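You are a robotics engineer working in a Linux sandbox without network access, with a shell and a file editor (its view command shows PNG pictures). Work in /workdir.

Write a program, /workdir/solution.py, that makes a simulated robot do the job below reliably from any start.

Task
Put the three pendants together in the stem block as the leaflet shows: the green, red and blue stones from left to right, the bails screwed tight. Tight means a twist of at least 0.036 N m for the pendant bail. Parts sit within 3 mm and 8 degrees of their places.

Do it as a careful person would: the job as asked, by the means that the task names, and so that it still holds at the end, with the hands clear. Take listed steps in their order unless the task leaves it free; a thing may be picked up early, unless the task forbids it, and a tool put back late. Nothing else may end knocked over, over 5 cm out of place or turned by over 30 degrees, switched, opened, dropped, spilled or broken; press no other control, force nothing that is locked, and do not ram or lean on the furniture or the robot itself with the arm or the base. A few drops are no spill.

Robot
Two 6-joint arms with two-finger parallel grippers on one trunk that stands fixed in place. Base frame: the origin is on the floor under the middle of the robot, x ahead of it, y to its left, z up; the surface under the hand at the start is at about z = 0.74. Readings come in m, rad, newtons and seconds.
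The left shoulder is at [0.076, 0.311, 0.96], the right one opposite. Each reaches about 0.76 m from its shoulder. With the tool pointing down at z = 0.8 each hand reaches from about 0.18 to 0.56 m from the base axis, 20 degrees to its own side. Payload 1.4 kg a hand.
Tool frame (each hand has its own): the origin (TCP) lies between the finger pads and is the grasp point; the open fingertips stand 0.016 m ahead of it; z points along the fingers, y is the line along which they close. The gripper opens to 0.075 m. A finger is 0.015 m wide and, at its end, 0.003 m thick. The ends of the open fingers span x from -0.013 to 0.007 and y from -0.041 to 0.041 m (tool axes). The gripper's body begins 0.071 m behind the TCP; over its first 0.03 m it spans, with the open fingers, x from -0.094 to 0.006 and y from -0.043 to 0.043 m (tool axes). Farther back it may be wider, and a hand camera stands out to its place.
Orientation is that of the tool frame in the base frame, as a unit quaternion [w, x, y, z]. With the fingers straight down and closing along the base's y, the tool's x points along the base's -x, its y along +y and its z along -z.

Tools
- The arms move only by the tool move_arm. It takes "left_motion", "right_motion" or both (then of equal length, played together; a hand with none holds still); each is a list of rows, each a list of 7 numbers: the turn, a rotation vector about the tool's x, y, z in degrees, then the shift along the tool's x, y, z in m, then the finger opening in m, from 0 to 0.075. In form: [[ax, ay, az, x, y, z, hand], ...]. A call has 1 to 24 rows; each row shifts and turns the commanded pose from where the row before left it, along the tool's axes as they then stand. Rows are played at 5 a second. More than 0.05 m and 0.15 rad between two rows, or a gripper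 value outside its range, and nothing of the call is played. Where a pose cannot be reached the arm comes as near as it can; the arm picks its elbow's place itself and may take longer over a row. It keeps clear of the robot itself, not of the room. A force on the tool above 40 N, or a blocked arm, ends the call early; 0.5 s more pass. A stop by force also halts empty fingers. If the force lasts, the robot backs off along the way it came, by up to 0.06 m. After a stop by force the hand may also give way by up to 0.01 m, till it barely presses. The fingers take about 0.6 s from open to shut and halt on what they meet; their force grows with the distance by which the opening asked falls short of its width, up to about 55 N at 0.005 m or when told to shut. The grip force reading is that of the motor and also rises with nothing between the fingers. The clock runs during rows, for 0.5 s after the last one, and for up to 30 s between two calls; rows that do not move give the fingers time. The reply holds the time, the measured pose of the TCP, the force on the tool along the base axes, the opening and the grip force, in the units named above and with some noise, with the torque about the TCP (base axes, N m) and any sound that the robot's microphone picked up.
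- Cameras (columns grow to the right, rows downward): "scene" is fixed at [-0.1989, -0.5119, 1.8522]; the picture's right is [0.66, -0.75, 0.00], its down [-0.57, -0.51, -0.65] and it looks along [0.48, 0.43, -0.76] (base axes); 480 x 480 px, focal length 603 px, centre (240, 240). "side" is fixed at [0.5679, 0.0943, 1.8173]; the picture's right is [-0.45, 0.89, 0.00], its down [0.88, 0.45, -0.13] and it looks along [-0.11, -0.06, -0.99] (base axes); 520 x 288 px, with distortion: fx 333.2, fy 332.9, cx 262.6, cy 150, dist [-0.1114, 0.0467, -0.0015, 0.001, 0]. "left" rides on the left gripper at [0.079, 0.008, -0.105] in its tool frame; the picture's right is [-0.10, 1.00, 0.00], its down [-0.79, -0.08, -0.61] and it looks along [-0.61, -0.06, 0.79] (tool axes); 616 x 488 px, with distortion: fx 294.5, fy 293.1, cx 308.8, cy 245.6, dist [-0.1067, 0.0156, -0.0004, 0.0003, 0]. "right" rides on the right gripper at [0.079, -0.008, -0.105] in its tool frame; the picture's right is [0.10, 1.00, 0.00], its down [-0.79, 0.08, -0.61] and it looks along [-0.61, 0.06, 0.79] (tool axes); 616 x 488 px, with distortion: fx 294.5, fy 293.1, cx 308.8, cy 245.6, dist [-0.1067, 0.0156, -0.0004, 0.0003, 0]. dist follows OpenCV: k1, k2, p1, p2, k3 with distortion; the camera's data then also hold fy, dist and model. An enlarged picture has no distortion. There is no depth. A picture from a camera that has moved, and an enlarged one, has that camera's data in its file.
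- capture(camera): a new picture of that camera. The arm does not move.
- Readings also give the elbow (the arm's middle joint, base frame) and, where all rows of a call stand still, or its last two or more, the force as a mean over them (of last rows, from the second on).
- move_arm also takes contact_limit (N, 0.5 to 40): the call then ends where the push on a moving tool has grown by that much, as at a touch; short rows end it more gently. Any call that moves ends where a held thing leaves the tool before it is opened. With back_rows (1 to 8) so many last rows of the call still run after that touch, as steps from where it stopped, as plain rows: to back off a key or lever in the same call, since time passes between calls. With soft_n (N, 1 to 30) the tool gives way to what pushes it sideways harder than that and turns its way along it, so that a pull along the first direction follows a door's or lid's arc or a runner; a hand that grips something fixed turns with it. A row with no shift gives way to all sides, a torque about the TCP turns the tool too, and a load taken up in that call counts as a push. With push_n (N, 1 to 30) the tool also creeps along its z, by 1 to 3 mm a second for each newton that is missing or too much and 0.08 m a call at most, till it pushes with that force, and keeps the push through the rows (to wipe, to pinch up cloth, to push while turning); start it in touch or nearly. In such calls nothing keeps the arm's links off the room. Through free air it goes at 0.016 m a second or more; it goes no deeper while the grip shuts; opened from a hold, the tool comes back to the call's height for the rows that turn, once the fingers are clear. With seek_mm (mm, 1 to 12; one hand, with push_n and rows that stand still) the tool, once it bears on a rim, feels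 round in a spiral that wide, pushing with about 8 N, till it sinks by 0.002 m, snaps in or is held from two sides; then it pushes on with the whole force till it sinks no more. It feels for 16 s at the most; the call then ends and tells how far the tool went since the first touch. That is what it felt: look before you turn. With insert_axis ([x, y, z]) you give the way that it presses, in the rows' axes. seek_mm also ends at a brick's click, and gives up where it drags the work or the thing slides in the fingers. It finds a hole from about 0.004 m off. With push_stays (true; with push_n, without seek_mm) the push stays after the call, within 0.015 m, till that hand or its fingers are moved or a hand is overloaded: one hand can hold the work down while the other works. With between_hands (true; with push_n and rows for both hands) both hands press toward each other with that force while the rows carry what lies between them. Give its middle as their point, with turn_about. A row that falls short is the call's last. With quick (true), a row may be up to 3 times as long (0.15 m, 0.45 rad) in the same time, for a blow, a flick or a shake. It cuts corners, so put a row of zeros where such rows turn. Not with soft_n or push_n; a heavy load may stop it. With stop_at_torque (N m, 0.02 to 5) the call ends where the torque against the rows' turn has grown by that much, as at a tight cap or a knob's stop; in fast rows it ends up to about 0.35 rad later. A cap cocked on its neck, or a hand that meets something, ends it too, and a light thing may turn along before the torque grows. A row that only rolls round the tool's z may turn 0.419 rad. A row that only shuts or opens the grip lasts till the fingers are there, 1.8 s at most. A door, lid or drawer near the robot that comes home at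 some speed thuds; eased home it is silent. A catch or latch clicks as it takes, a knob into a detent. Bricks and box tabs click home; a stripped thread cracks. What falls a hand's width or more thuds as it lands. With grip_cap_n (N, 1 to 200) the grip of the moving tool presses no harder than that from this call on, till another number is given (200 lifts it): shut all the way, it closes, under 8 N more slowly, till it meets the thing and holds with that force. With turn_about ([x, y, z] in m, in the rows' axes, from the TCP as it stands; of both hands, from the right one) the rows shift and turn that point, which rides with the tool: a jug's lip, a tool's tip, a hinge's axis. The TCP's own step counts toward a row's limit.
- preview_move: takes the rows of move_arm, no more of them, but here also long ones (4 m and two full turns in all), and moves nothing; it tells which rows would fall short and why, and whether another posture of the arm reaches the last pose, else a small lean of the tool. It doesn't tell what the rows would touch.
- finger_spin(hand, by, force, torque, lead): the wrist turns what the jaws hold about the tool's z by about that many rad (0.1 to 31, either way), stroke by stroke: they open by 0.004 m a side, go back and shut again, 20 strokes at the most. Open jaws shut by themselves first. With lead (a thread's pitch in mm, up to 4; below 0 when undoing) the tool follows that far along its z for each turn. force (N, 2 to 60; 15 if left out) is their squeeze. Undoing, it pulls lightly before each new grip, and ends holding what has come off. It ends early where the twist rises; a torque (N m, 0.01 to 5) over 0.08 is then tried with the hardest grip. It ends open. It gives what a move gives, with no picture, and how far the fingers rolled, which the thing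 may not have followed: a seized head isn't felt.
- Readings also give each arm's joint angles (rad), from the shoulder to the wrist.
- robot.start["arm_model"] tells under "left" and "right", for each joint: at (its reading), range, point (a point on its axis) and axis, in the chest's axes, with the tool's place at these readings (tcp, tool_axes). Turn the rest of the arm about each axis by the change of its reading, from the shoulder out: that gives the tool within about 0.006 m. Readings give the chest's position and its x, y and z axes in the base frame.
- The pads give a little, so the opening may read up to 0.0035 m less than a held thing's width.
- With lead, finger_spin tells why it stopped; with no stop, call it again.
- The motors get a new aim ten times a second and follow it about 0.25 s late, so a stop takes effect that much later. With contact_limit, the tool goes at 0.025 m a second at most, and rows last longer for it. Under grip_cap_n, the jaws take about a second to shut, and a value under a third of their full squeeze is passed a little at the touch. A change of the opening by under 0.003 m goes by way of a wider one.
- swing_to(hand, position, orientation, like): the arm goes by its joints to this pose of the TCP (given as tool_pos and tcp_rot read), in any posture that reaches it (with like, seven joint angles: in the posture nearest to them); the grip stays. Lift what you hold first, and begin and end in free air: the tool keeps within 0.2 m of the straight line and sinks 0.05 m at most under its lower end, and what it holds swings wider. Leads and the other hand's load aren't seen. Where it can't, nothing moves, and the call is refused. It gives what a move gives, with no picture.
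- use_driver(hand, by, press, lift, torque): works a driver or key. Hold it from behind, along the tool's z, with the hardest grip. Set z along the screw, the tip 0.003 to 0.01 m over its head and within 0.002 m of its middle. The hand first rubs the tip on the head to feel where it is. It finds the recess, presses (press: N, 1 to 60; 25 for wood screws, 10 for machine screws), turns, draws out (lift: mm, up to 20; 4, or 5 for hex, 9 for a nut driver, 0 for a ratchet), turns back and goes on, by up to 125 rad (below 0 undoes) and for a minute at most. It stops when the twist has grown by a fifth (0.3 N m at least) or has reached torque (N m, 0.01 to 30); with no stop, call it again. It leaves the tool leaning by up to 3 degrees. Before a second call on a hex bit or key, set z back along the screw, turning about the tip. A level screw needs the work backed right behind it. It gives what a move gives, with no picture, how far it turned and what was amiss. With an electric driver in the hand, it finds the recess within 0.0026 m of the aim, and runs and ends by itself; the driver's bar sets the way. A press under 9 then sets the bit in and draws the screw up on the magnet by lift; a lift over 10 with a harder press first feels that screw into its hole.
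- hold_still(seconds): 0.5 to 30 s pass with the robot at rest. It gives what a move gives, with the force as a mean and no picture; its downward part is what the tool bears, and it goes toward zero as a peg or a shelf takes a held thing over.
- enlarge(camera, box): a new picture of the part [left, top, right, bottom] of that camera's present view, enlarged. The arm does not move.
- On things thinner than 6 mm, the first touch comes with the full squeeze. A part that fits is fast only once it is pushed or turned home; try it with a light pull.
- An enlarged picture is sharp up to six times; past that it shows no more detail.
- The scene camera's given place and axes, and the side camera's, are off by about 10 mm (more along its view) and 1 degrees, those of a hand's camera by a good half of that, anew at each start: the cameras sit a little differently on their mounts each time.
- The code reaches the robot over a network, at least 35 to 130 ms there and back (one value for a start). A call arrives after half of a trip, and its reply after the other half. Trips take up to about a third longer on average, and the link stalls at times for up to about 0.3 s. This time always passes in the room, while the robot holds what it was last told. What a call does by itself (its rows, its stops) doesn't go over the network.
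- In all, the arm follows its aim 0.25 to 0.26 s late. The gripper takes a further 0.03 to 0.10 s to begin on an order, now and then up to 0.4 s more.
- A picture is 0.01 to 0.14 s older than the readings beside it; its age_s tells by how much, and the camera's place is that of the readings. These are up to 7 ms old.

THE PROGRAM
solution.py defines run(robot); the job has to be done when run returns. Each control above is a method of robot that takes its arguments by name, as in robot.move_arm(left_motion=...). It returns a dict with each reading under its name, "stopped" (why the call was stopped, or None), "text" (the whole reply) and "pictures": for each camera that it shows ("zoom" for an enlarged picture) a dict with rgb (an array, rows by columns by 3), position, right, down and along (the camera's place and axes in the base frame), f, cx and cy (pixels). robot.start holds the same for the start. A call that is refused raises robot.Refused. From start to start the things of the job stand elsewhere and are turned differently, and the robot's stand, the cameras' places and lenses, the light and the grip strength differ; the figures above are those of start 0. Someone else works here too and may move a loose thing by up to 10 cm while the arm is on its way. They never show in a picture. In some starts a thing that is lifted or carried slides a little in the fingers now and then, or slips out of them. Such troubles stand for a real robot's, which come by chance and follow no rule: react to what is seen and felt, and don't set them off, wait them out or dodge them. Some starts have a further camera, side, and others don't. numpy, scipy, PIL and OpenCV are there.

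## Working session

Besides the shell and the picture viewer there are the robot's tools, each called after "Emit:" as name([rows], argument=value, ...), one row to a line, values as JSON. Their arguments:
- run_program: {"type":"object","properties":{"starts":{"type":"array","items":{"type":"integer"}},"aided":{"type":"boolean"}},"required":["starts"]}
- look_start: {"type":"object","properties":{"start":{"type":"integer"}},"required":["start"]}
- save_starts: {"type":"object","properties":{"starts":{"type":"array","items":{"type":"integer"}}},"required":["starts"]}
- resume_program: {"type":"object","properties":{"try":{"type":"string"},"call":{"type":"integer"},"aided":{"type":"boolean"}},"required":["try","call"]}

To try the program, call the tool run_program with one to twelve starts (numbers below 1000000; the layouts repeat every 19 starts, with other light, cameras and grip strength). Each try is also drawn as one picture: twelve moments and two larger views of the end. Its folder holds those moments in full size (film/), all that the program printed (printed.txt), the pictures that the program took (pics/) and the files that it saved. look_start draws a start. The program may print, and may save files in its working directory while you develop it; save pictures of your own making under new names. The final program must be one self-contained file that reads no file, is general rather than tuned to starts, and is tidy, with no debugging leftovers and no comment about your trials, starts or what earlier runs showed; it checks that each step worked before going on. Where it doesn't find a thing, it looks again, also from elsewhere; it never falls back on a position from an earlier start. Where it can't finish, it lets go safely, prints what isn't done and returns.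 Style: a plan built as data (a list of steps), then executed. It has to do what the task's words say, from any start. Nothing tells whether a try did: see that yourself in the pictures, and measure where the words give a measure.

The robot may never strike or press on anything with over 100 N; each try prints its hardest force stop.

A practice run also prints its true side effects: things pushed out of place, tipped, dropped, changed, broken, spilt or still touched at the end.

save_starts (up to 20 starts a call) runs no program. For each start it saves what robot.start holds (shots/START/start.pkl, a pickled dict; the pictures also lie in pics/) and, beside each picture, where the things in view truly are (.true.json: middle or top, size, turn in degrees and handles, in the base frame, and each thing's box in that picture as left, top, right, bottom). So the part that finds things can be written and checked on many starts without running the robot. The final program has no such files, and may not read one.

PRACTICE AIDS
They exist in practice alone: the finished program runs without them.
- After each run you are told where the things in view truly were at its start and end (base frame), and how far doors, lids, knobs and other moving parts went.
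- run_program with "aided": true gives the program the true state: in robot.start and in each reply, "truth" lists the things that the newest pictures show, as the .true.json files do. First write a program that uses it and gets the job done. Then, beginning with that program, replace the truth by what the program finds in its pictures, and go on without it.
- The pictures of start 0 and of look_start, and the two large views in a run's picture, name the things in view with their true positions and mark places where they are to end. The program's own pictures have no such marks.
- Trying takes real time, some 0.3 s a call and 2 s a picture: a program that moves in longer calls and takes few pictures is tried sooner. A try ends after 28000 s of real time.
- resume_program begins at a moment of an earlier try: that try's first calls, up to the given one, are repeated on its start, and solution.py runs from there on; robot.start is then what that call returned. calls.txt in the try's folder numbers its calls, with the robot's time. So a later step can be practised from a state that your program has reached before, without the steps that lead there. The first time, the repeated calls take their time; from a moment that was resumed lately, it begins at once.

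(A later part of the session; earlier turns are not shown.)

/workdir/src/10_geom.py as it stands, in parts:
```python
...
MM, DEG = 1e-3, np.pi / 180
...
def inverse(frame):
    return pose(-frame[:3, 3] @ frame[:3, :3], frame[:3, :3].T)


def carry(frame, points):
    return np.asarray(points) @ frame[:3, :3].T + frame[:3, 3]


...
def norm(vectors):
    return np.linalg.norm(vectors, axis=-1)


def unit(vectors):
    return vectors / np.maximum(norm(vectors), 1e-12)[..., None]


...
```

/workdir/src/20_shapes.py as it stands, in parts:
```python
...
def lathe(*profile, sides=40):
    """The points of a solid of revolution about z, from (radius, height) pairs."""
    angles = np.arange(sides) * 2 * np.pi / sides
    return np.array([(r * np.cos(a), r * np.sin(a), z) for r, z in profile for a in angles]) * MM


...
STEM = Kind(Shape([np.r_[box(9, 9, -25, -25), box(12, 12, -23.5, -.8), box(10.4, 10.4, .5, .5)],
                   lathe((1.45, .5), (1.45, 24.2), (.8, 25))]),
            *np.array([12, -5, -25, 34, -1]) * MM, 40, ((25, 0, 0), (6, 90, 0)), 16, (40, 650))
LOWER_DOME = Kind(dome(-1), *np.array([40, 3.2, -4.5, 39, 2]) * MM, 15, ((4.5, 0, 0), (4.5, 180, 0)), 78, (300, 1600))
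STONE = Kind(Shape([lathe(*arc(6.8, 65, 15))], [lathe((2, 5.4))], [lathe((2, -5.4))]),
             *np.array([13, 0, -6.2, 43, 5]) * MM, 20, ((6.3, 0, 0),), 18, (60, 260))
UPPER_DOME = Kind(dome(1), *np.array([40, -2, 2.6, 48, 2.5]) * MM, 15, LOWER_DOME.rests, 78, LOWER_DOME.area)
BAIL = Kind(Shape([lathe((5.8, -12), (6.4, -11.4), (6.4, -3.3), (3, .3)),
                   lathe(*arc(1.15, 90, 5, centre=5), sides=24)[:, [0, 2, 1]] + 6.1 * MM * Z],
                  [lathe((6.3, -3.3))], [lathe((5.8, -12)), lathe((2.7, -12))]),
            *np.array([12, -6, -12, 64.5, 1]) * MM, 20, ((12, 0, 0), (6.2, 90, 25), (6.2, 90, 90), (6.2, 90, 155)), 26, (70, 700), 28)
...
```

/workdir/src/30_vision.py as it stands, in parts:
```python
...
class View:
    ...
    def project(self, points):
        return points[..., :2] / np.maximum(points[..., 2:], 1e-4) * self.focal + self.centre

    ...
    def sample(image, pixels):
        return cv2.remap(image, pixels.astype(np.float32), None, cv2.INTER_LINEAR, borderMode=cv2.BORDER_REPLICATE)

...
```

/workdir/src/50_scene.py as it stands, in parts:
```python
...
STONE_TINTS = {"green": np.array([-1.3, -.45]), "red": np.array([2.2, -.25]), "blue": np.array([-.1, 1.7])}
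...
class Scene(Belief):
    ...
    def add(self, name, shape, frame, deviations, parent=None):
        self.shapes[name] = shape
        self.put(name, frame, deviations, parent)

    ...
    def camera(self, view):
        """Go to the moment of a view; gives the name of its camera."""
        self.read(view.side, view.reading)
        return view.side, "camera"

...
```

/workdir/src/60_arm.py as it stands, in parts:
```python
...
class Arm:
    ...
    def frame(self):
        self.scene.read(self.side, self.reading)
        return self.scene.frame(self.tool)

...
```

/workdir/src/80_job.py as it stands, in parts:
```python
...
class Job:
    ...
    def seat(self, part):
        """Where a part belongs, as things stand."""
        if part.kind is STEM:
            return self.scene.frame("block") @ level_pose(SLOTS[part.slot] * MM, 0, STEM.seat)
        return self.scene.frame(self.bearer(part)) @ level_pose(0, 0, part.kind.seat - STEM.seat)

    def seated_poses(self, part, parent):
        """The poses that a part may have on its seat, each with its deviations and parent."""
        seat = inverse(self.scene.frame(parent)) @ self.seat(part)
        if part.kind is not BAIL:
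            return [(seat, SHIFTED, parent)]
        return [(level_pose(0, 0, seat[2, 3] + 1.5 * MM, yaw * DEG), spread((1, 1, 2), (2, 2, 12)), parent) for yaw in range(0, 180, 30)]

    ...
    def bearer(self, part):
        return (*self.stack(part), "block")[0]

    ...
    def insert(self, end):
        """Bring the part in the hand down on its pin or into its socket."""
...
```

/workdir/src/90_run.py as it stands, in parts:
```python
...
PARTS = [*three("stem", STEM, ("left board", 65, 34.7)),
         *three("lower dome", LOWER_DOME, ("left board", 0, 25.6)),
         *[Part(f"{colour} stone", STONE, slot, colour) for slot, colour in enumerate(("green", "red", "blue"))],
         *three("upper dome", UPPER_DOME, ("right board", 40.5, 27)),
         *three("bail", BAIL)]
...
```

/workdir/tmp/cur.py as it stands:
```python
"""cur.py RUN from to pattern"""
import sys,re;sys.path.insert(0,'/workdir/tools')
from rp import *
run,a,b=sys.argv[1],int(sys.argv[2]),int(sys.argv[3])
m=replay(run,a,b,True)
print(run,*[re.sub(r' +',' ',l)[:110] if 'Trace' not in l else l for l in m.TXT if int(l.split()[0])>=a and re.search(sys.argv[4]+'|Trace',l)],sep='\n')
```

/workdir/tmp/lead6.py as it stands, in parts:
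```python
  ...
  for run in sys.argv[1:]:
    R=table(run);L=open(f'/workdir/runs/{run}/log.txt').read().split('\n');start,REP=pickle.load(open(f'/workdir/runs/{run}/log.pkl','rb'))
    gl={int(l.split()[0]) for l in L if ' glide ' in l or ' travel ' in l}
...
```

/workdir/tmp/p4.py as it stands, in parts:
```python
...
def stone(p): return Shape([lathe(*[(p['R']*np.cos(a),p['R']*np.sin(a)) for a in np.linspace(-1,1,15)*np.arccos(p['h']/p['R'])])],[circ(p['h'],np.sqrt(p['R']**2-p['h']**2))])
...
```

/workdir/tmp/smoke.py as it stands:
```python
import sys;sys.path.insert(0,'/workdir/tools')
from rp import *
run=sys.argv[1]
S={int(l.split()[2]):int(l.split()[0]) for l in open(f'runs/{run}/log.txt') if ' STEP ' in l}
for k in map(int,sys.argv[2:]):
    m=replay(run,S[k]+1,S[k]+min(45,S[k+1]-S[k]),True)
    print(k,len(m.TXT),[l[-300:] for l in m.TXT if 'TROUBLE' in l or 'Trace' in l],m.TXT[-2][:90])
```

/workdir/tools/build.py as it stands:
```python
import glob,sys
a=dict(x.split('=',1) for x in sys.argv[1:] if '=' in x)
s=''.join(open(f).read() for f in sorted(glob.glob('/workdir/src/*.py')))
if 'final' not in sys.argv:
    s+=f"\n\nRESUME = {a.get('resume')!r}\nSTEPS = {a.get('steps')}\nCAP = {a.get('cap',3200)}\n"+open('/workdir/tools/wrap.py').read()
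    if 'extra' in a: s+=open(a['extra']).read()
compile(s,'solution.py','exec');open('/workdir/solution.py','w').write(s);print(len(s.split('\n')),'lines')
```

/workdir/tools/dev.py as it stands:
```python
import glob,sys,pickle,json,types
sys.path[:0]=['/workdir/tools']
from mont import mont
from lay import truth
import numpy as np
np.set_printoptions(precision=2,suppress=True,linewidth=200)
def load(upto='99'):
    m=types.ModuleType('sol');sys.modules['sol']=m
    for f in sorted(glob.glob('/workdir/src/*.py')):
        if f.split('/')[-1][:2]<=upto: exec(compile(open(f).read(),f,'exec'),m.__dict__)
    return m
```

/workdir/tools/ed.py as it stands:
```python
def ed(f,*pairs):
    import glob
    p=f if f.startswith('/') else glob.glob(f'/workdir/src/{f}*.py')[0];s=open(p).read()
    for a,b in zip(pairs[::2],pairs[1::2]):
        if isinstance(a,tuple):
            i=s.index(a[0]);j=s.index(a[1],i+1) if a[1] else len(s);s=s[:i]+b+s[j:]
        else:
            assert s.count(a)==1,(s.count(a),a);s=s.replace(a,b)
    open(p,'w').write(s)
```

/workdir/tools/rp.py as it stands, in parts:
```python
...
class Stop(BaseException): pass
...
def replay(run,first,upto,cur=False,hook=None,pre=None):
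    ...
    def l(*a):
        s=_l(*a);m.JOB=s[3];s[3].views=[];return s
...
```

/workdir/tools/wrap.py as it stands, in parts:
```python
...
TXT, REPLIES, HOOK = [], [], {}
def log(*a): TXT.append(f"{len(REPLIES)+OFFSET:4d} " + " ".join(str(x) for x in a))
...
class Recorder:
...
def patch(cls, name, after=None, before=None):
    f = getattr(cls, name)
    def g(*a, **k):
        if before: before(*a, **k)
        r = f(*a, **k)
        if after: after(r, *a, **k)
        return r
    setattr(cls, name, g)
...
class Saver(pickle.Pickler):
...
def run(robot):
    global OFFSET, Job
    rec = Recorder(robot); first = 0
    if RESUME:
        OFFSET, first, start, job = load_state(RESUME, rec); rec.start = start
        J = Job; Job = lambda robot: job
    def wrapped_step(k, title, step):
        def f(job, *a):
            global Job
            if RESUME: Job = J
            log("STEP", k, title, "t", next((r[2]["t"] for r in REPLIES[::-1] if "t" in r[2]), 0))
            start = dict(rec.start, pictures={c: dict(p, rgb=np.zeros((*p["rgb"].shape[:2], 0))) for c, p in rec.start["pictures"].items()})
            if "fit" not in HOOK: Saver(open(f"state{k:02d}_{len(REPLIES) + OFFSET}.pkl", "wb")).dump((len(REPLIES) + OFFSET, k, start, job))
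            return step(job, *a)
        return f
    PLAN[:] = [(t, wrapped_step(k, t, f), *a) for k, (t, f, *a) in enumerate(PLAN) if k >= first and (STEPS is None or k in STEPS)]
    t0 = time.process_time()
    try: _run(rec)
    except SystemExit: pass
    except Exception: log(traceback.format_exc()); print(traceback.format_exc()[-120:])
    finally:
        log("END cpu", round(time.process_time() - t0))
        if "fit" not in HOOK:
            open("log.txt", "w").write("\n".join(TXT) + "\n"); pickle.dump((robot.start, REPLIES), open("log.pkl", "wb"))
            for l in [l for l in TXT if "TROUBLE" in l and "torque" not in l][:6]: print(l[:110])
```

```bash
cd /workdir && W=150 tools/lg 031_start222 612 645 | cut -c1-150; cat src/30_vision.py
```

```text
 612 travel l [250. 420. 950.] tilt 0 miss [2. 0.7 0.4] w 25.4
 613 travel r [394.9 -285.7 1040.] tilt 25 miss [0.7 -0.1 -1.1] w 42.1
 615 travel r [493.2 -187.7 928.5] tilt 27 miss [0.4 -0.1 -0.3] w 42.1
 617 travel r [440. -250. 870.] tilt 0 miss [-1.9 -1.7 -2.1] w 42.1
 619 travel r [444.9 -360.1 907.] tilt 38 miss [0. 0.7 0.4] w 42.1
 621 travel r [496.6 -300. 954.8] tilt 35 miss [0.3 0.6 -0.7] w 42.1
 623 travel r [455.2 -109.7 941.5] tilt 40 miss [-0.6 -3.3 -2.5] w 42.1
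 625 travel r [355.2 -103.2 1009.8] tilt 30 miss [-0.3 -0. 2.1] w 42.1
 627 travel r [443.6 -132.9 908.9] tilt 28 miss [1.9 0.5 0.2] w 42.1
 629 travel r [369. -52.8 904.3] tilt 25 miss [-0.7 -0.4 -2.] w 42.1
 631 travel r [302.8 -83.2 984.8] tilt 12 miss [0.2 0.2 -1.1] w 42.1
 632 fit block: sup 0.94 sur 0.8 d [1.5 0.6 0.6] [0.1 -0.2 -0.1] 
 632 fit block: sup 0.93 sur 0.6 d [0.7 0.3 -0.2] [0. -0.1 -0.] 
 632 fit block: sup 0.91 sur 0.7 d [0.8 -0.7 0.2] [-0.1 -0.1 0.] 
 632 fit block: sup 0.88 sur 0.7 d [0.9 -0.3 0.1] [-0. -0.1 -0.1] 
 632 fit block: sup 0.80 sur 0.7 d [1.4 -0.3 0.1] [-0. -0.1 -0.1] 
 632 fit block: sup 0.86 sur 1.4 d [0.5 -0.2 0.3] [-0. -0.1 -0.3] 
 632 fit block: sup 1.00 sur 0.4 d [0.3 0.4 -0.1] [0. -0. 0.1] 
 632 fit block: sup 1.00 sur 0.7 d [0.9 -0.4 0.1] [-0. -0.1 0.1] 
 632 fit block: sup 0.91 sur 0.4 d [-0.3 -0.3 -0.2] [-0. 0.1 -0.] 
 632 fit block: sup 0.86 sur 0.8 d [1. 0.4 0.3] [0.1 -0.2 0.] 
 632 fit block: sup 0.84 sur 0.6 d [1.2 -0. -0.2] [0. -0.1 0.] 
 632 STEP 14 fit the right upper dome t 1060.5
 633 travel r [306.1 -85.3 845.] tilt 18 miss [0.4 1.2 1.6] w 42.1
 634 fit block: sup 0.85 sur 0.9 d [1.1 0. 0.7] [0. -0.2 -0.1] 
 636 travel r [282. -60.4 845.] tilt 18 miss [-0.4 0.2 -0.8] w 42.1
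 637 fit block: sup 0.90 sur 1.0 d [1.2 -0.1 0.2] [-0. -0.2 -0.1] 
 637 fit right upper dome: sup 0.79 sur 0.3 d [-0.3 -0. -0.3] [0. 0.4 0.6] 
 637 fit right upper dome: sup 0.73 sur 0.9 d [-0.6 0. -0.4] [-0.5 -0.2 0.7] 
 637 = discover right upper dome True [0.3 -0.1 13.9] tilt 0.2 yaw -173
 637 identify right upper dome [312.3 -55.1 750.] True [307.4 -50.8 788.1] 0.2
 637 STEP 15 fit the left bail t 1074.4
 638 travel r [250. -420. 950.] tilt 0 miss [1.1 -2.2 -0.5] w 42.1
 640 travel l [447. -21.2 797.6] tilt 20 miss [-1. -3.5 -1.9] w 25.4
 641 fit left bail: sup 0.88 sur 0.9 d [-0.1 0.1 -0.1] [-0. -0.2 -2.3] 
 641 = left bail in None [450.1 -19.4 752.] axis [-0. -0.] yaw -3.6
 642 glide l miss [-0.7 -2. -0.2] [-0.1 -0.1 -0.3] z 20.7 F [0.6, -0.8, 2.1] Tz 0.02 w 25.4
 643 fit left bail: sup 0.86 sur 1.5 d [-0.6 -0.3 0.1] [0. -0.3 -1.] 
 643 = left bail in None [450.1 -19.4 752.] axis [-0.1 -0.] yaw -4.0
 644 stroke l miss [-1.3 -1.1 0.] [0. -0. -0.2] q3 -0.31
 645 stroke l miss [-2. -0.9 -0.3] [0.1 0.1 -0.1] q3 -0.31

# ---------------------------------------------------------------- fitting a shape to a picture

class Cone:
    """The rays from the camera that meet a convex solid."""

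    def __init__(self, points):
        rays = unit(points)
        middle = unit(rays.mean(0))
        across = unit(np.cross(middle, X if abs(middle[0]) < .8 else Y))
        flat = rays @ np.c_[across, np.cross(middle, across)] / np.maximum(rays @ middle, .02)[:, None]
        self.starts = points[cv2.convexHull((1e3 * flat).astype(np.float32), returnPoints=False)[:, 0]]
        self.ends = np.roll(self.starts, -1, 0)
        self.normals = unit(np.cross(self.ends, self.starts))
        self.distance = norm(points.mean(0))

    def covers(self, points, margin):
        return (unit(points) @ self.normals.T < margin).all(-1)

    def border(self, spacing):
        """Evenly spread points of the outline, with its outward normals in the picture."""
        marks = np.r_[0, np.cumsum(norm(unit(self.ends) - unit(self.starts)))]
        at = np.interp(np.arange(spacing / 2, marks[-1], spacing), marks, np.arange(len(marks)))
        edge = np.minimum(at.astype(int), len(self.starts) - 1)
        points = self.starts[edge] + (at - edge)[:, None] * (self.ends - self.starts)[edge]
        return points, unit(self.normals[edge, :2])


@dataclass
class Fit:
    frame: np.ndarray        # the shape's pose in the camera frame
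    information: np.ndarray  # what the picture tells about a nudge of that pose
    pull: np.ndarray         # the information times the nudge that the picture alone asks for
    support: float           # the share of the outline that lies on an edge
    surprise: float          # the distance from the expected pose, in standard deviations

    @property
    def merit(self):
        return self.support - .01 * self.surprise ** 2

    def differs(self, other):
        """Whether two outlines lie farther apart than sheen and blur account for."""
        step = gap(self.frame, other.frame)
        return step @ self.information @ step > 400


class View:
    """An undistorted picture from a hand camera, with the arm's readings at that moment."""

    def __init__(self, picture, side, reading):
        self.side, self.reading = side, reading
        self.rgb = np.asarray(picture["rgb"], np.float32)
        self.size = np.array(self.rgb.shape[1::-1])
        self.focal, self.centre = picture["f"], np.array([picture["cx"], picture["cy"]]) - .5

    @property
    @functools.lru_cache(2)
    def tones(self):
        """Brightness and two tints, on a logarithmic scale."""
        red, green, blue = np.moveaxis(np.log(self.rgb + 12), 2, 0)
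        return np.dstack([(red + green + blue) / 3, 2.5 * (red - green), 2.5 * (blue - green)])

    def project(self, points):
        return points[..., :2] / np.maximum(points[..., 2:], 1e-4) * self.focal + self.centre

    def rays(self, pixels):
        flat = (np.asarray(pixels) - self.centre) / self.focal
        return np.concatenate([flat, np.ones_like(flat[..., :1])], -1)

    def shows(self, points, border=5):
        pixels = self.project(points)
        return (points[..., 2] > .02) & ((pixels > border) & (pixels < self.size - 1 - border)).all(-1)

    @staticmethod
    def sample(image, pixels):
        return cv2.remap(image, pixels.astype(np.float32), None, cv2.INTER_LINEAR, borderMode=cv2.BORDER_REPLICATE)

    def outline(self, shape, frame, hidden, most=160):
        """The visible points of a shape's edges in the camera frame, their normals, and which are silhouette."""
        eye = inverse(frame)[:3, 3]
        marks = [m for m in shape.upper_marks if unit(eye - m.mean(0))[2] > .15]
        marks += [m for m in shape.lower_marks if unit(eye - m.mean(0))[2] < -.15]
        solids = [Cone(carry(frame, solid)) for solid in shape.solids]
        pieces = []
        for cone in solids + [Cone(carry(frame, mark)) for mark in marks]:
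            points, normals = cone.border(3 / self.focal)
            keep, outer = self.shows(points), cone in solids
            inside = np.zeros(len(points), bool)
            for other in solids:
                if other is not cone:
                    inside |= other.covers(points, -.5 / self.focal)
            keep &= ~inside if outer else inside
            pieces.append(np.c_[points, normals, np.full(len(points), outer)][keep])
        found = np.concatenate(pieces)
        found = found[~hidden(found[:, :3])]
        if len(found) > most:
            rarity = np.cumsum(np.exp(8 * found[:, 3:5] @ found[::3, 3:5].T).sum(1).clip(3000) ** -.8)
            found = found[np.unique(np.searchsorted(rarity, np.linspace(0, rarity[-1], most, endpoint=False)))]
        return found[:, :3], found[:, 3:5], found[:, 5] > 0

    def exposure(self, shape, frame, hidden):
        """The share of a shape's edges that is not hidden."""
        points = self.outline(shape, frame, lambda points: np.zeros(len(points), bool))[0]
        return np.sum(~hidden(points)) / max(len(points), 1)

    def motion(self, points, frame):
        """How the points move in the picture with a nudge of the frame."""
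        flat = np.concatenate([np.broadcast_to(np.eye(2), (len(points), 2, 2)),
                               -(points[:, :2] / points[:, 2:])[..., None]], 2) * (self.focal / points[:, 2, None, None])
        return np.concatenate([flat, np.cross((points - frame[:3, 3])[:, None], flat)], 2)

    def nearest_edges(self, pixels, normals, reach):
        """For each pixel, the way along its normal to the best edge, and whether there is one."""
        ways = np.arange(-np.ceil(reach) - 3, np.ceil(reach) + 3.1, .5)
        lines = pixels[:, None] + ways[:, None] * normals[:, None]
        along = (normals[:, ::-1] * (1, -1))[:, None]
        colours = sum(self.sample(self.rgb, lines + k * along) for k in (-2, -1, 0, 1, 2)) / 5
        slope = 2 * norm(gaussian_filter1d(colours, 1.6, axis=1, order=1))
        before, here, after = slope[:, 5:-7], slope[:, 6:-6], slope[:, 7:-5]
        peaks = (here >= before) & (here > after) & (here > 2 + .02 * colours[:, 6:-6].mean(2))
        best = np.arange(len(pixels)), (peaks * np.sqrt(here) * np.exp(-(ways[6:-6] / reach) ** 2)).argmax(1)
        fine = .25 * (before - after)[best] / np.minimum((before - 2 * here + after)[best], -1e-6)
        return ways[6:-6][best[1]] + np.clip(fine, -.25, .25), peaks[best]

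    def contrast(self, shape, pixels, normals, outer, width):
        """How well each of several outlines, given by their pixels, parts unlike tones."""
        tones = cv2.GaussianBlur(self.tones, None, max(.8, width / 2))
        step = self.sample(tones, pixels - width * normals) - self.sample(tones, pixels + width * normals)
        change = norm(step)
        if shape.cue is not None:
            change = np.where(outer, step @ unit(np.array(shape.cue)), change * (width < 2.5) / 2)
        return (change / (np.abs(change) + .25)).mean(-1)

    def search(self, shape, frame, root, hidden, count=900):
        """The best pose among those that the belief allows, by a cloud of guesses that narrows."""
        random = np.random.default_rng(0)
        guesses = 1.4 * random.standard_normal((count, 6))
        best, width = np.zeros(6), None
        for _ in range(9):
            at = nudged(frame, root @ best)
            points, normals, outer = self.outline(shape, at, hidden, 90)
            if len(points) < 8:
                break
            motion = self.motion(points, at) @ root
            across = np.einsum("pi,pij->pj", normals, motion)
            width = max(1.2, min(12.0, np.sqrt((across ** 2).sum(1).mean()) / 2.5) if width is None else width / 1.6)
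            pixels = self.project(points) + ((guesses - best) @ motion.reshape(-1, 6).T).reshape(count, -1, 2)
            merit = self.contrast(shape, pixels, normals, outer, width) - .002 * norm(guesses) ** 2
            leaders = guesses[np.argsort(-merit)[:count // 30]]
            settled = width == 1.2 and np.abs(across @ (leaders[0] - best)).mean() < 1
            best = leaders[0]
            if settled:
                break
            spread = np.linalg.cholesky(np.linalg.inv(2 * np.eye(6) + 3 * across.T @ across / len(points) / width ** 2))
            guesses = np.repeat(leaders, 30, 0) + random.standard_normal((count, 6)) @ spread.T
            guesses[::30] = leaders
        return best

    def fit(self, shape, frame, covariance, hidden):
        """Fit a shape that is expected at a pose with some covariance; None if too little of it is in view."""
        values, vectors = np.linalg.eigh(covariance)
        root = vectors * np.sqrt(np.maximum(values, 1e-14))
        fits = []
        for sought in (shape, None, *[replace(shape, cue=None)] * (shape.cue is not None)):
            guess = self.search(sought, frame, root, hidden) if sought else np.zeros(6)
            fits += filter(None, [self.refine(shape, frame, root, guess, hidden)])
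            if fits and fits[-1].merit > .88:
                break
        return max(fits, key=lambda fit: fit.merit, default=None)

    def refine(self, shape, frame, root, guess, hidden):
        """Draw a guess onto the nearest edges."""
        for reach in (3.5, 2.5, 2.0):
            at = nudged(frame, root @ guess)
            points, normals, outer = self.outline(shape, at, hidden)
            if len(points) < 12:
                return None
            scatter = np.hypot(.35, .08 * MM * self.focal / points[:, 2])
            ways, found = self.nearest_edges(self.project(points), normals, reach * max(1, 1.5 * scatter.mean()))
            across = np.einsum("pi,pij->pj", normals, self.motion(points, at))
            slopes, change = across @ root, np.zeros(6)
            for softness in (4, 3, 2, 1.5, 1.5):
                misses = (ways - slopes @ change) / scatter
                trust = found / (1 + (misses / softness) ** 2) ** 2 / scatter ** 2 * min(1, 40 / len(points))
                weights = np.diag(trust)
                for swell in (2.5 * scatter * outer, 2.5 * scatter * ~outer):  # blur and sheen widen or narrow whole outlines
                    weights -= np.outer(trust * swell, trust * swell) / (1 + trust @ swell ** 2)
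                change = np.linalg.solve(np.eye(6) + slopes.T @ weights @ slopes, slopes.T @ weights @ ways - guess)
            guess = guess + change
        misses = ways - slopes @ change
        in_shadow = np.abs(carry(inverse(at), points)[:, 2]) < .01 * MM  # where a slab meets the table
        return Fit(nudged(frame, root @ guess), across.T @ weights @ across, across.T @ weights @ misses,
                   np.average(found & (np.abs(misses) < 2.5 * scatter), weights=1 - .75 * in_shadow), norm(guess))
```

```bash
cd /workdir && ls runs/031_start222 runs/030_start212 | head -60; cat tools/rp.py
```

```text
runs/030_start212:
calls.txt
film
film.png
log.pkl
log.txt
pics
printed.txt
solution.py
state00_0.pkl
state01_73.pkl
state02_108.pkl
state03_194.pkl
state04_249.pkl
state05_288.pkl
state06_324.pkl
state07_361.pkl
state08_396.pkl
state09_433.pkl
state10_466.pkl
state11_501.pkl
state12_555.pkl
state12_628.pkl
state12_732.pkl
state12_835.pkl
state12_938.pkl

runs/031_start222:
calls.txt
film
film.png
log.pkl
log.txt
pics
printed.txt
solution.py
state00_0.pkl
state01_74.pkl
state02_110.pkl
state03_138.pkl
state04_173.pkl
state05_203.pkl
state06_244.pkl
state07_285.pkl
state08_323.pkl
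state09_357.pkl
state10_386.pkl
state11_441.pkl
state12_499.pkl
state13_532.pkl
state14_567.pkl
state14_632.pkl
state15_637.pkl
state16_675.pkl
state17_710.pkl
"""rp.py RUN calls... [cur] [w=] [cols=] [crop=] [log] [n=] [frm=call]: replay from the nearest state; overlays -> tmp/m.png"""
import sys,os;sys.path.insert(0,'/workdir/tools')
from dev import *
import cv2
from PIL import Image
class Stop(BaseException): pass
def source(d,cur):
    src=open(d+'/solution.py').read()
    if cur: src=''.join(open(f).read() for f in sorted(glob.glob('/workdir/src/*.py')))+src[src.index('\nRESUME = '):src.index('# ======== development')]+open('/workdir/tools/wrap.py').read()
    m=types.ModuleType('sol');sys.modules['sol']=m;exec(compile(src,'sol','exec'),m.__dict__);return m
def data(run):
    d=f'/workdir/runs/{run}';start,R=pickle.load(open(d+'/log.pkl','rb'))
    base=int(open(d+'/log.txt').readline().split()[0])
    ns=[base+k+1 for k,x in enumerate(R) if x[0]=='enlarge']
    files=dict(zip(ns,sorted(glob.glob(d+'/pics/*_zoom.png'),key=lambda f:int(f.split('/')[-1].split('_')[0]))[-len(ns):]))
    return d,start,R,base,files
def replay(run,first,upto,cur=False,hook=None,pre=None):
    d,start,R,base,files=data(run);m=source(d,cur);m.FILES=files
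    S=sorted((m.load_state(f,None)[0],f) for f in glob.glob(d+'/state*.pkl'))
    n0,m.RESUME=[s for s in S if s[0]<first and not s[1].split('/')[-1].startswith('state01')][-1]
    class Robot:
        class Refused(Exception): pass
        n=n0
        def __getattr__(s,name):
            def call(**k):
                if cur:
                    while name=='enlarge' and s.n-base<len(R) and R[s.n-base][0]!='enlarge':
                        s.n+=1;m.REPLIES.append(R[s.n-base-1]);a=R[s.n-base-1][1];side=a.get('hand') or ('left' if 'left_motion' in a else 'right')
                        arm=[x for x in m.JOB.arms if x.side==side][0];arm.note(R[s.n-base-1][2],arm.command)
                    if s.n-base<len(R) and s.n<upto and name!='enlarge' and R[s.n-base][0]=='enlarge':
                        m.REPLIES.pop() if m.REPLIES else setattr(m,'OFFSET',m.OFFSET-1);return [x[2] for x in R[:s.n-base] if x[0]!='enlarge'][-1]
                if s.n-base>=len(R) or s.n>=upto: raise Stop
                n,_,r=R[s.n-base];s.n+=1
                if (n=='enlarge')!=(name=='enlarge'): print('diverged at',s.n);raise Stop
                r=dict(r);r['pictures']={c:dict(p,rgb=np.array(Image.open(files[s.n]).convert('RGB'))) for c,p in r['pictures'].items()}
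                return r
            return call
    rb=Robot();rb.start=start;m.HOOK['fit']=(lambda *a:hook(m,rb.n,*a)) if hook else (lambda *a:None);m.RB=rb
    _l=m.load_state
    def l(*a):
        s=_l(*a);m.JOB=s[3];s[3].views=[];return s
    m.load_state=l
    if pre: pre(m)
    try: m.run(rb)
    except Stop: pass
    return m
def draw(v,items,k=2):
    im=cv2.resize(np.clip(255*(v.rgb/255)**.7,0,255).astype(np.uint8),None,fx=k,fy=k,interpolation=cv2.INTER_CUBIC)
    for pts,col in items:
        for u in v.project(pts): cv2.circle(im,tuple(np.round(((u+.5)*k-.5)*16).astype(int).tolist()),26,col,-1,cv2.LINE_AA,4)
    return im
if __name__=='__main__':
    o=dict(x.split('=') for x in sys.argv if '=' in x);calls=[int(x) for x in sys.argv[2:] if x.isdigit()];V={}
    def hook(m,n,sc,view,name,exp,f):
        if n in calls and f is not None and np.array_equal(view.rgb[::50,::50],np.array(Image.open(m.FILES[n]).convert('RGB'))[::50,::50]):
            h=sc.hider(view,sc.shapes,name);ok=f.merit>=.5
            V.setdefault(n,(view,[]))[1].append((view.outline(sc.shapes[name],f.frame,h,120)[0],(0,255,0) if ok else (255,0,0)))
    files=data(sys.argv[1])[4];calls=[min(k for k in files if k>=n) for n in calls]
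    if 'raw' not in sys.argv: m=replay(sys.argv[1],int(o.get('frm',min(calls))),max(calls),'cur' in sys.argv,hook)
    ims=[]
    for n in calls:
        im=draw(*V[n]) if n in V else np.array(Image.open(files[n]).convert('RGB').resize((1232,976),Image.BICUBIC))
        c=float(o.get('crop',1));H,W=im.shape[:2];im=im[int(H*(1-c)/2):int(H*(1+c)/2),int(W*(1-c)/2):int(W*(1+c)/2)].copy()
        cv2.putText(im,str(n),(5,int(50*c)),0,1.6*c,(255,255,0),2);ims.append(im)
    mont(ims,'/workdir/tmp/'+o.get('out','m')+'.png',int(o.get('cols',min(3,len(ims)))),int(o.get('w',600)))
    if 'log' in sys.argv: print('\n'.join(m.TXT[-int(o.get('n',40)):]))
```

```bash
cd /workdir && python tools/rp.py 031_start222 634 637 w=600 && W=150 tools/lg 031_start222 567 592 | cut -c1-150
```

```text
 567 fit middle upper dome: sup 0.94 sur 1.4 d [-0.6 -0.7 0.3] [0. 0.5 -0.1] 
 567 fit middle lower dome: none
 567 fit block: sup 1.00 sur 0.7 d [-0.1 -0. -0.1] [-0. 0. 0.1] 
 567 = middle upper dome in middle stem [0.1 0. 14.] axis [-0.1 0.] yaw 75.1
 567 STEP 14 fit the right upper dome t 922.6
 570 travel r [562.2 -266. 816.8] tilt 15 miss [1.5 -1.1 0.5] w 54.3
 571 fit right upper dome: sup 0.93 sur 0.8 d [-0.6 -0.8 0.3] [-0.2 0. -0.3] 
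 571 = right upper dome in right board [70.5 40.1 27.] axis [-0.2 0.1] yaw -0.0
 572 glide r miss [1.7 0.2 1.1] [0. -0.4 0.2] z 38.2 F [-4.7, 0.4, 2.3] Tz 0.0 w 54.3
 573 fit right upper dome: sup 0.91 sur 0.8 d [-0.3 -0.2 0.1] [0.2 0. -0.2] 
 573 = right upper dome in right board [70.5 40.2 27.] axis [-0.1 0.] yaw -0.1
 574 stroke r miss [-1. -0.9 -1.6] [0.1 0.4 -0.2] q3 -0.32
 575 stroke r miss [0.3 -1.1 -1.7] [0. -0. -0.1] q3 -0.31
 576 stroke r miss [-0.2 -0.5 -1.3] [-0. 0.2 -0.1] q3 -0.3
 578 fit right upper dome: sup 0.71 sur 1.8 d [-0.4 0.9 0.] [1. 0.1 -0.3] 
 578 fit right upper dome: sup 0.92 sur 0.8 d [-0.3 1.2 0.4] [0.4 0.1 -1.3] 
 578 = right upper dome in right board [70.5 40.2 27.1] axis [-0.1 0.1] yaw -0.2
 580 grip r (0, 15) -> 40.2 14.2
 580 = right upper dome before [-0.5 0. 11.3] axis [14.9 0.2] yaw 164.5
 581 glide r miss [0.4 -0.2 -0.5] [-0. -0. -0.] z 67.2 F [-0.4, 0.8, -1.9] Tz 0.0 w 40.2
 582 fit right upper dome: sup 0.89 sur 1.7 d [0.1 -0.4 0.3] [0.1 2.9 0.5] 
 582 = right upper dome in ('right', 'tool') [-0.9 0.2 11.1] axis [15.9 2.2] yaw 164.1
 583 glide r miss [-0.8 -0.9 -1.9] [0. 0.1 -0.1] z 100.4 F [-0.8, -0.4, -2.1] Tz 0.03 w 40.2
 585 !! move_arm stopped in row 8 (right hand): the held thing left the tool; the commanded pose is now the measured one t: 962.7 | right joints allow
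 585 TROUBLE the right arm stopped: stopped in row 8 (right hand): the held thing left the tool; the commanded pose is now the measured one
 585 RECOVER
 586 grip r (0.0422,) -> 42.1 0.0
 589 travel r [250. -420. 950.] tilt 0 miss [2.6 0.8 0.3] w 42.1
 590 travel l [394.9 285.7 1040.] tilt 25 miss [2. 0.8 0.5] w 25.4
 592 travel l [493.2 187.7 928.5] tilt 27 miss [-1.2 0.2 -2.8] w 25.4
```

View /workdir/tmp/m.png

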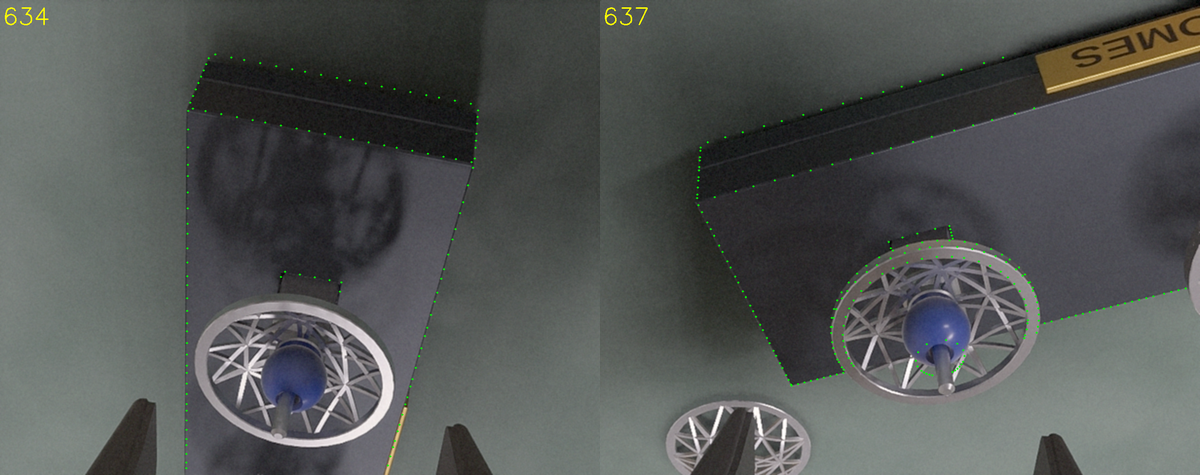

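```bash
cd /workdir && cp -r src old/src_v7 && cat > tmp/e1.py <<'E'
import sys;sys.path.insert(0,'/workdir/tools')
from ed import ed
ed('50','''    def resting_poses(''','''    def stone_share(self, view, points):
        """The share of some points at which a view has the colour of a stone."""
        pixels = view.project(carry(inverse(self.frame(self.camera(view))), points))
        tints = view.sample(cv2.GaussianBlur(view.tones, None, 1), pixels[None])[0, :, 1:] - self.table_tints[view.side]
        return max(tinted(tints, tint).mean() for tint in STONE_TINTS.values())

    def resting_poses(''',
'''        masks = {colour: (norm(tints - tint) < .6 * norm(tint)) | ((unit(tints) @ unit(tint) > .93) & (norm(tints) > norm(tint)))
                 for colour, tint in STONE_TINTS.items()}
        masks = {colour: mask & (norm(off_ground) > .45) for colour, mask in masks.items()}
''','''        masks = {colour: tinted(tints, tint) & (norm(off_ground) > .45) for colour, tint in STONE_TINTS.items()}
''',
'''def behind_box(''','''def tinted(tints, tint):
    return (norm(tints - tint) < .6 * norm(tint)) | ((unit(tints) @ unit(tint) > .93) & (norm(tints) > norm(tint)))


def behind_box(''')
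E
python tmp/e1.py
cat > tmp/hub.py <<'E'
import sys,re;sys.path.insert(0,'/workdir/tools')
from rp import *
for run in sys.argv[1:]:
    L=[l for l in open(f'/workdir/runs/{run}/log.txt') if ' STEP ' in l]
    ends={int(l.split()[2])-1:int(l.split()[0]) for l in L[::-1]}
    out=[]
    for k in range(9,15):
        if k not in ends: continue
        n=ends[k];got=[]
        def hook(m,c,sc,view,name,exp,f):
            if c==n and name=='block':
                part=m.PARTS[9+k%3];got.append(sc.stone_share(view,m.carry(m.JOB.seat(part),m.lathe((3.5,3.3)))))
        replay(run,n,n,True,hook)
        out.append(round(float(got[-1]),2) if got else None)
    print(run,'bare',out[:3],'covered',out[3:],flush=True)
E
(timeout 560 python tmp/hub.py 031_start223 031_start224 031_start225 031_start227 031_start228 > tmp/h1.txt 2>&1 &) ; timeout 560 python tmp/hub.py 031_start229 031_start230 031_start231 031_start232 031_start233 2>&1 | tail; sleep 10; cat tmp/h1.txt
```

```text
031_start229 bare [0.15, 0.97, 0.7] covered [0.0, 0.0, 0.0]
031_start230 bare [1.0, 0.9, 1.0] covered [0.0, 0.0, 0.0]
031_start231 bare [1.0, 0.88, 0.88] covered [0.0, 0.0, 0.0]
031_start232 bare [0.93, 0.95, 1.0] covered [0.0, 0.0, 0.0]
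031_start233 bare [0.88, 0.85, 0.82] covered [0.0, 0.0, 0.0]
031_start223 bare [0.9, 1.0, 1.0] covered [0.0, 0.0, 0.0]
031_start224 bare [1.0, 1.0, 1.0] covered [0.0, 0.0, 0.0]
031_start225 bare [0.97, 1.0, 0.9] covered [0.0, 0.0, 0.0]
031_start227 bare [1.0, 0.9, 0.9] covered [0.0, 0.0, 0.0]
031_start228 bare [1.0, 1.0, 1.0] covered [0.0, 0.0, 0.0]
```

```bash
cd /workdir && cat > tmp/e1.py <<'E'
import sys;sys.path.insert(0,'/workdir/tools')
from ed import ed
ed('80','''        if known and norm((place - self.seat(part)[:3, 3])[:2]) < 8 * MM:
            seeds += self.seated_poses(part, self.bearer(part))
''','''        if known and norm((place - self.seat(part)[:3, 3])[:2]) < 8 * MM:
            hub = carry(self.seat(part), lathe((3.5, 3.3)))  # an upper dome on its seat hides the stone here
            if part.kind is not UPPER_DOME or max(scene.stone_share(view, hub) for view in views) < .08:
                seeds += self.seated_poses(part, self.bearer(part))
''')
E
python tmp/e1.py; python tmp/cur.py 031_start222 633 638 'discover|identify|TROUBLE|travel'; python tmp/cur.py 030_start212 629 640 'discover|identify|TROUBLE'; python tools/build.py cap=4500 steps='range(18)' resume=/workdir/runs/031_start222/state14_632.pkl
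```

```text
031_start222
 633 travel r [306.1 -85.3 845. ] tilt 18 miss [0.4 1.2 1.6] w 42.1
 636 travel r [282. -60.4 845. ] tilt 18 miss [-0.4 0.2 -0.8] w 42.1
 637 = discover right upper dome False
 637 = discover right upper dome False
 637 = discover right upper dome False
 637 identify right upper dome [312.3 -55.1 750. ] False
 638 travel r [ 250. -420. 950.] tilt 0 miss [ 1.2 -2.2 -0.5] w 42.1
030_start212
 636 = discover left upper dome True [ 0.3 -0.8 14.2] tilt 0.7 yaw 3
 636 identify left upper dome [285.7 102.6 750. ] True [289.9 98.2 788.2] 0.7
 639 TROUBLE the middle upper dome is not where it was
1838 lines
```

```bash
cd /workdir && sed -i 's/job = load_state(RESUME, rec); rec.start = start/job = load_state(RESUME, rec); rec.start = start; job.views = []/' tools/wrap.py && python tools/build.py cap=4500 steps='range(15)' resume=/workdir/runs/031_start222/state14_632.pkl
```

```text
1838 lines
```

Emit:
resume_program(try="031_start222", call=632, aided=true)

```text
start 222: the program ran to its end; ended at 1243 s after 77 calls; force stops 0; side effects: none; picture: runs/032_start222/film.png
truly, at the start (base frame, m): stem block middle [0.352, 0.121, 0.75], turned -47.0 degrees; pendant stem middle [0.606, 0.459, 0.774], turned -91.0 degrees; pierced dome middle [0.541, 0.461, 0.765], turned -91.0 degrees; green stone bead middle [0.414, 0.316, 0.746], turned -35.0 degrees; pierced dome middle [0.584, -0.127, 0.767], turned -98.0 degrees; pendant stem middle [0.604, 0.389, 0.774], turned -91.0 degrees; pierced dome middle [0.539, 0.391, 0.765], turned -91.0 degrees; red stone bead middle [0.607, 0.038, 0.746], turned -177.0 degrees; pierced dome middle [0.574, -0.196, 0.767], turned -98.0 degrees; pendant stem middle [0.603,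 0.319, 0.774], turned -91.0 degrees; pierced dome middle [0.538, 0.321, 0.765], turned -91.0 degrees; blue stone bead middle [0.638, 0.409, 0.755], turned 27.0 degrees; pierced dome middle [0.564, -0.265, 0.767], turned -98.0 degrees; pendant bail middle [0.502, 0.012, 0.752], turned 117.0 degrees; pendant bail middle [0.453, -0.021, 0.752], turned -4.0 degrees; pendant bail middle [0.523, -0.218, 0.761], turned 69.0 degrees
truly, at the end (base frame, m): stem block middle [0.301, 0.018, 0.75], turned -83.0 degrees; pendant stem middle [0.293, 0.088, 0.774], turned -173.0 degrees; pierced dome middle [0.293, 0.087, 0.779], turned 82.0 degrees; pierced dome middle [0.293, 0.087, 0.788], turned 82.0 degrees; pendant stem middle [0.302, 0.018, 0.774], turned -172.0 degrees; pierced dome middle [0.302, 0.017, 0.779], turned 67.0 degrees; pierced dome middle [0.302, 0.017, 0.788], turned -98.0 degrees; pendant stem middle [0.311, -0.052, 0.774], turned -173.0 degrees; pierced dome middle [0.311, -0.053, 0.779], turned 44.0 degrees; blue stone bead middle [0.311, -0.052, 0.783], turned 44.0 degrees; pierced dome middle [0.311, -0.051, 0.788], turned -161.0 degrees; pendant bail middle [0.502, 0.012, 0.752], turned 117.0 degrees; pendant bail middle [0.453, -0.021, 0.752], turned -4.0 degrees; pendant bail middle [0.523, -0.218, 0.761], turned 69.0 degrees; dome board middle [0.534, -0.19, 0.756], turned -98.0 degrees; stone board middle [0.539, 0.39, 0.752], turned -91.0 degrees
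```

```bash
cd /workdir && W=130 tools/lg 032_start222 632 720 'fit block|fit left b|fit right b|stroke|glide' | cut -c1-130 | head -70
```

```text
 632 STEP 14 fit the right upper dome t 0
 633 travel r [306.1 -85.3 845.] tilt 18 miss [-0.4 1.2 1.5] w 42.1
 636 travel r [282. -60.4 845.] tilt 18 miss [-0. -0.2 -0.] w 42.1
 637 = discover right upper dome False
 637 = discover right upper dome False
 637 = discover right upper dome False
 637 identify right upper dome [312.3 -55.1 750.] False
 638 travel r [250. -420. 950.] tilt 0 miss [1.6 -2.3 -1.2] w 42.1
 639 travel l [394.9 285.7 1040.] tilt 25 miss [0.6 -2. -0.5] w 25.4
 641 travel l [493.2 187.7 928.5] tilt 27 miss [-1.6 0.5 -1.7] w 25.4
 643 travel l [440. 250. 870.] tilt 0 miss [-0.3 -0.3 0.1] w 25.4
 645 travel l [444.9 360.1 907.] tilt 38 miss [2.4 -1.5 0.5] w 25.4
 647 travel l [496.6 300. 954.8] tilt 35 miss [-0.2 -0.3 -0.3] w 25.4
 649 travel l [455.2 109.7 941.5] tilt 40 miss [-0.1 0.5 -0.7] w 25.4
 652 travel l [250. 420. 950.] tilt 0 miss [-0.8 0.5 0.6] w 25.4
 654 travel r [370.3 -128.3 845.] tilt 18 miss [-1.6 1.9 0.5] w 42.1
 657 travel r [352. -98.8 845.] tilt 18 miss [-0.4 1.4 0.1] w 42.1
 658 = discover right upper dome False
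 658 fit right upper dome: sup 0.78 sur 1.6 d [0.4 2.3 0.2] [0.3 -0. -17.7] 
 658 fit right upper dome: sup 0.74 sur 0.9 d [0.3 -1.1 0.5] [-0. -0. 1.9] 
 658 = discover right upper dome True [380. -110.6 744.6] tilt 0.1 yaw -13
 658 identify right upper dome [382.8 -100.1 750.] True [380. -110.6 744.6] 0.1
 659 travel r [381. -110.1 794.6] tilt 5 miss [-0.6 1.2 -1.6] w 54.3
 660 fit right upper dome: sup 0.88 sur 0.5 d [-0.2 0.3 0.1] [0.1 -0.1 0.4] 
 660 = right upper dome in None [380.1 -110.4 744.6] axis [-0. -0.1] yaw -13.2
 662 fit right upper dome: sup 0.81 sur 1.7 d [-0.2 0.8 0.1] [0.2 -0.1 0.4] 
 662 fit right upper dome: sup 0.71 sur 0.6 d [-0.3 0.8 0.2] [-1.1 -0. -0.2] 
 662 = right upper dome in None [380.1 -110.3 744.7] axis [-0.1 -0.1] yaw -13.3
 669 fit right upper dome: sup 0.80 sur 3.7 d [1. -1.9 -0.2] [-0. -0.1 -0.4] 
 669 fit right upper dome: sup 0.79 sur 1.1 d [1. -1.9 -0.2] [0.2 -0. -0.4] 
 669 = right upper dome in None [380.1 -110.3 744.5] axis [-0.1 -0.1] yaw -13.4
 676 fit right upper dome: sup 0.82 sur 0.6 d [0.3 0.3 0.1] [0.1 -0.1 0.3] 
 676 = right upper dome in None [380.1 -110.3 744.5] axis [-0.1 -0.1] yaw -13.4
 683 fit right upper dome: sup 0.83 sur 1.4 d [0.2 -0.7 -0.] [-0.1 -0. 0.2] 
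 683 = right upper dome in None [380.1 -110.3 744.6] axis [-0.1 -0.1] yaw -13.3
 685 grip r (0, 15) -> 40.2 14.1
 685 = right upper dome before [1.8 -0. 12.7] axis [3.6 -0.] yaw -134.9
 687 fit right upper dome: sup 0.76 sur 0.4 d [0.1 0. -0.1] [0.3 -0.2 0.] 
 687 fit right upper dome: sup 0.79 sur 0.4 d [0.3 0.1 -0.4] [0.5 -0.5 0.5] 
 687 = right upper dome in ('right', 'tool') [1.7 -0. 12.7] axis [3.9 -0.1] yaw -134.9
 689 travel r [309.3 -49.1 844.1] tilt 4 miss [1.7 5.2 13.7] w 40.2
 690 fit right upper dome: sup 0.78 sur 0.5 d [0.1 0.1 0.2] [0.3 -0.1 -0.2] 
 690 fit right upper dome: sup 0.76 sur 0.6 d [-0.1 -0.3 1.2] [0.4 0.8 0.2] 
 690 fit right lower dome: sup 0.70 sur 2.0 d [-1.9 0.7 -0.2] [-0. 0.2 0.2] 
 690 = right upper dome in ('right', 'tool') [1.6 -0. 12.6] axis [3.9 -0.1] yaw -134.9
 690 mouth off [-1.1 -5.4 21.] [-0.2 -0.6 0.8] true-believed [0.6 -0.9 0.4] tilt 1 stems [0, 0, 0]
 692 fit right upper dome: sup 0.79 sur 0.6 d [0.2 0.2 -0.] [1.2 -0.3 0.1] 
 692 fit right upper dome: sup 0.81 sur 0.4 d [0.3 0.3 -0.4] [1.3 -0.2 -0.2] 
 692 fit right lower dome: sup 0.46 sur 1.9 d [-1.1 0.5 -0.1] [0. 0.1 -0.] REJ
 692 = right upper dome in ('right', 'tool') [1.6 -0. 12.6] axis [4.6 -0.4] yaw -134.9
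 692 mouth off [2.7 0.8 2.6] [-1.1 0.6 0.] true-believed [0.8 -0.1 -0.2] tilt 1 stems [0, 0, 0]
 698 fit right upper dome: sup 0.51 sur 0.4 d [-0.2 -0.1 0.1] [0.3 0.1 0.] 
 698 fit right upper dome: sup 0.87 sur 4.2 d [-3.4 -4.1 0.3] [18.7 -16.8 0.1] 
 698 fit right lower dome: sup 1.00 sur 1.7 d [1.2 0.3 0.4] [0.3 -0.2 -0.5] 
 698 = right upper dome in ('right', 'tool') [6.4 0.1 14.] axis [27.7 1.] yaw -131.3
 698 mouth off [-5.6 -7.5 -3.5] [-15. 13.9 -2.7] true-believed [0.5 -0.4 1.7] tilt 22 stems [0, 0, 0]
 704 sink 5.8 went [1. 1.1 -4.1] F [-1.4, -1.3, 1.3]
 705 fit right upper dome: sup 0.49 sur 0.7 d [-0.1 0.2 -0.1] [-1.1 0.5 0.2] REJ
 705 fit right upper dome: sup 0.84 sur 4.2 d [-3.2 -3.6 1.5] [18.9 -18.1 -0.8] 
 705 = right upper dome in ('right', 'tool') [6.2 0.1 14.2] axis [28.3 0.8] yaw -131.1
 705 mouth off [0.4 0.9 -4.3] [-3.3 2.8 -0.3] true-believed [1. -0.3 1.6] tilt 5 stems [0, 0, 0]
 707 grip r (np.float64(0.052000000000000005),) -> 52.1 0.1
 709 fit right upper dome: sup 0.97 sur 2.1 d [-0.1 1.2 0.4] [0.7 -0. 2.2] 
 709 fit right lower dome: sup 1.00 sur 1.7 d [-0.5 -0.1 0.1] [-0. 0.1 0.3] 
 709 = right upper dome in right stem [-0.1 -0.3 14.] axis [0. 0.1] yaw 177.8
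 709 END cpu 24
```

```bash
cd /workdir && cat > tools/drop.py <<'E'

# drop test
_ga = Recorder.__getattr__; DROP = dict(done=set(), job=None, rng=None)
def ga(s, n):
    call = _ga(s, n)
    def c(**k):
        job = DROP["job"]
        if n == "move_arm" and job and job.held and job.held[1].kind is DROP["kind"] and job.held[1].name not in DROP["done"] and "fit" not in HOOK:
            key = job.held[0].side + "_motion"; rows = k[key]; names = [f.name for f in traceback.extract_stack()]
            if len(rows) > 4 and ("travel" in names and "lift" not in names or "pick" in names and "lift" in names and DROP["rng"].random() < .2):
                DROP["done"].add(job.held[1].name); i = min(19, DROP["rng"].integers(2, len(rows) + 1))
                k[key] = rows[:i] + [[0] * 6 + [job.held[1].kind.width + .006]] * 2 + [[0] * 7] * 3
                log("DROP", job.held[1].name, i, len(rows)); r = call(**k); r["stopped"] = REPLIES[-1][2]["stopped"] = "dropped"; return r
        return call(**k)
    return c
Recorder.__getattr__ = ga
def _pick(s, part):
    if DROP["job"] is None:
        h = int(abs(sum(s.robot.start["left_tool_pos"]) + sum(s.robot.start["right_force"])) * 1e4)
        DROP.update(job=s, rng=np.random.default_rng(h)); DROP["kind"] = [STEM, LOWER_DOME, LOWER_DOME, STONE, UPPER_DOME, UPPER_DOME, BAIL][DROP["rng"].integers(7)]
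    if DROP["done"] and part.kind is not DROP["kind"]: raise SystemExit
patch(Job, "pick", None, _pick)
E
python tools/build.py cap=3500 steps='range(18)' extra=tools/drop.py && python tmp/smoke.py 029_start200 3 9 18 21
```

```text
1860 lines
3 53 []  251 STEP 4 fit the middle stem t 411.6
9 74 []  478   stroke l miss [ 0.2  0.2 -0. ] [-0.1  0.3  0.2] lead [ 2 17  3 -1 -4 -2] q3 -0.19
18 62 []  987   glide l miss [ 0.1  0.8 -0.2] [ 0.1 -0.1 -0.3] z 60.5 lead [ -4 -15  12  -7   1 -13
21 10 [] 1366 STEP 22 check the pendant with the middle bail t 2395.8
```

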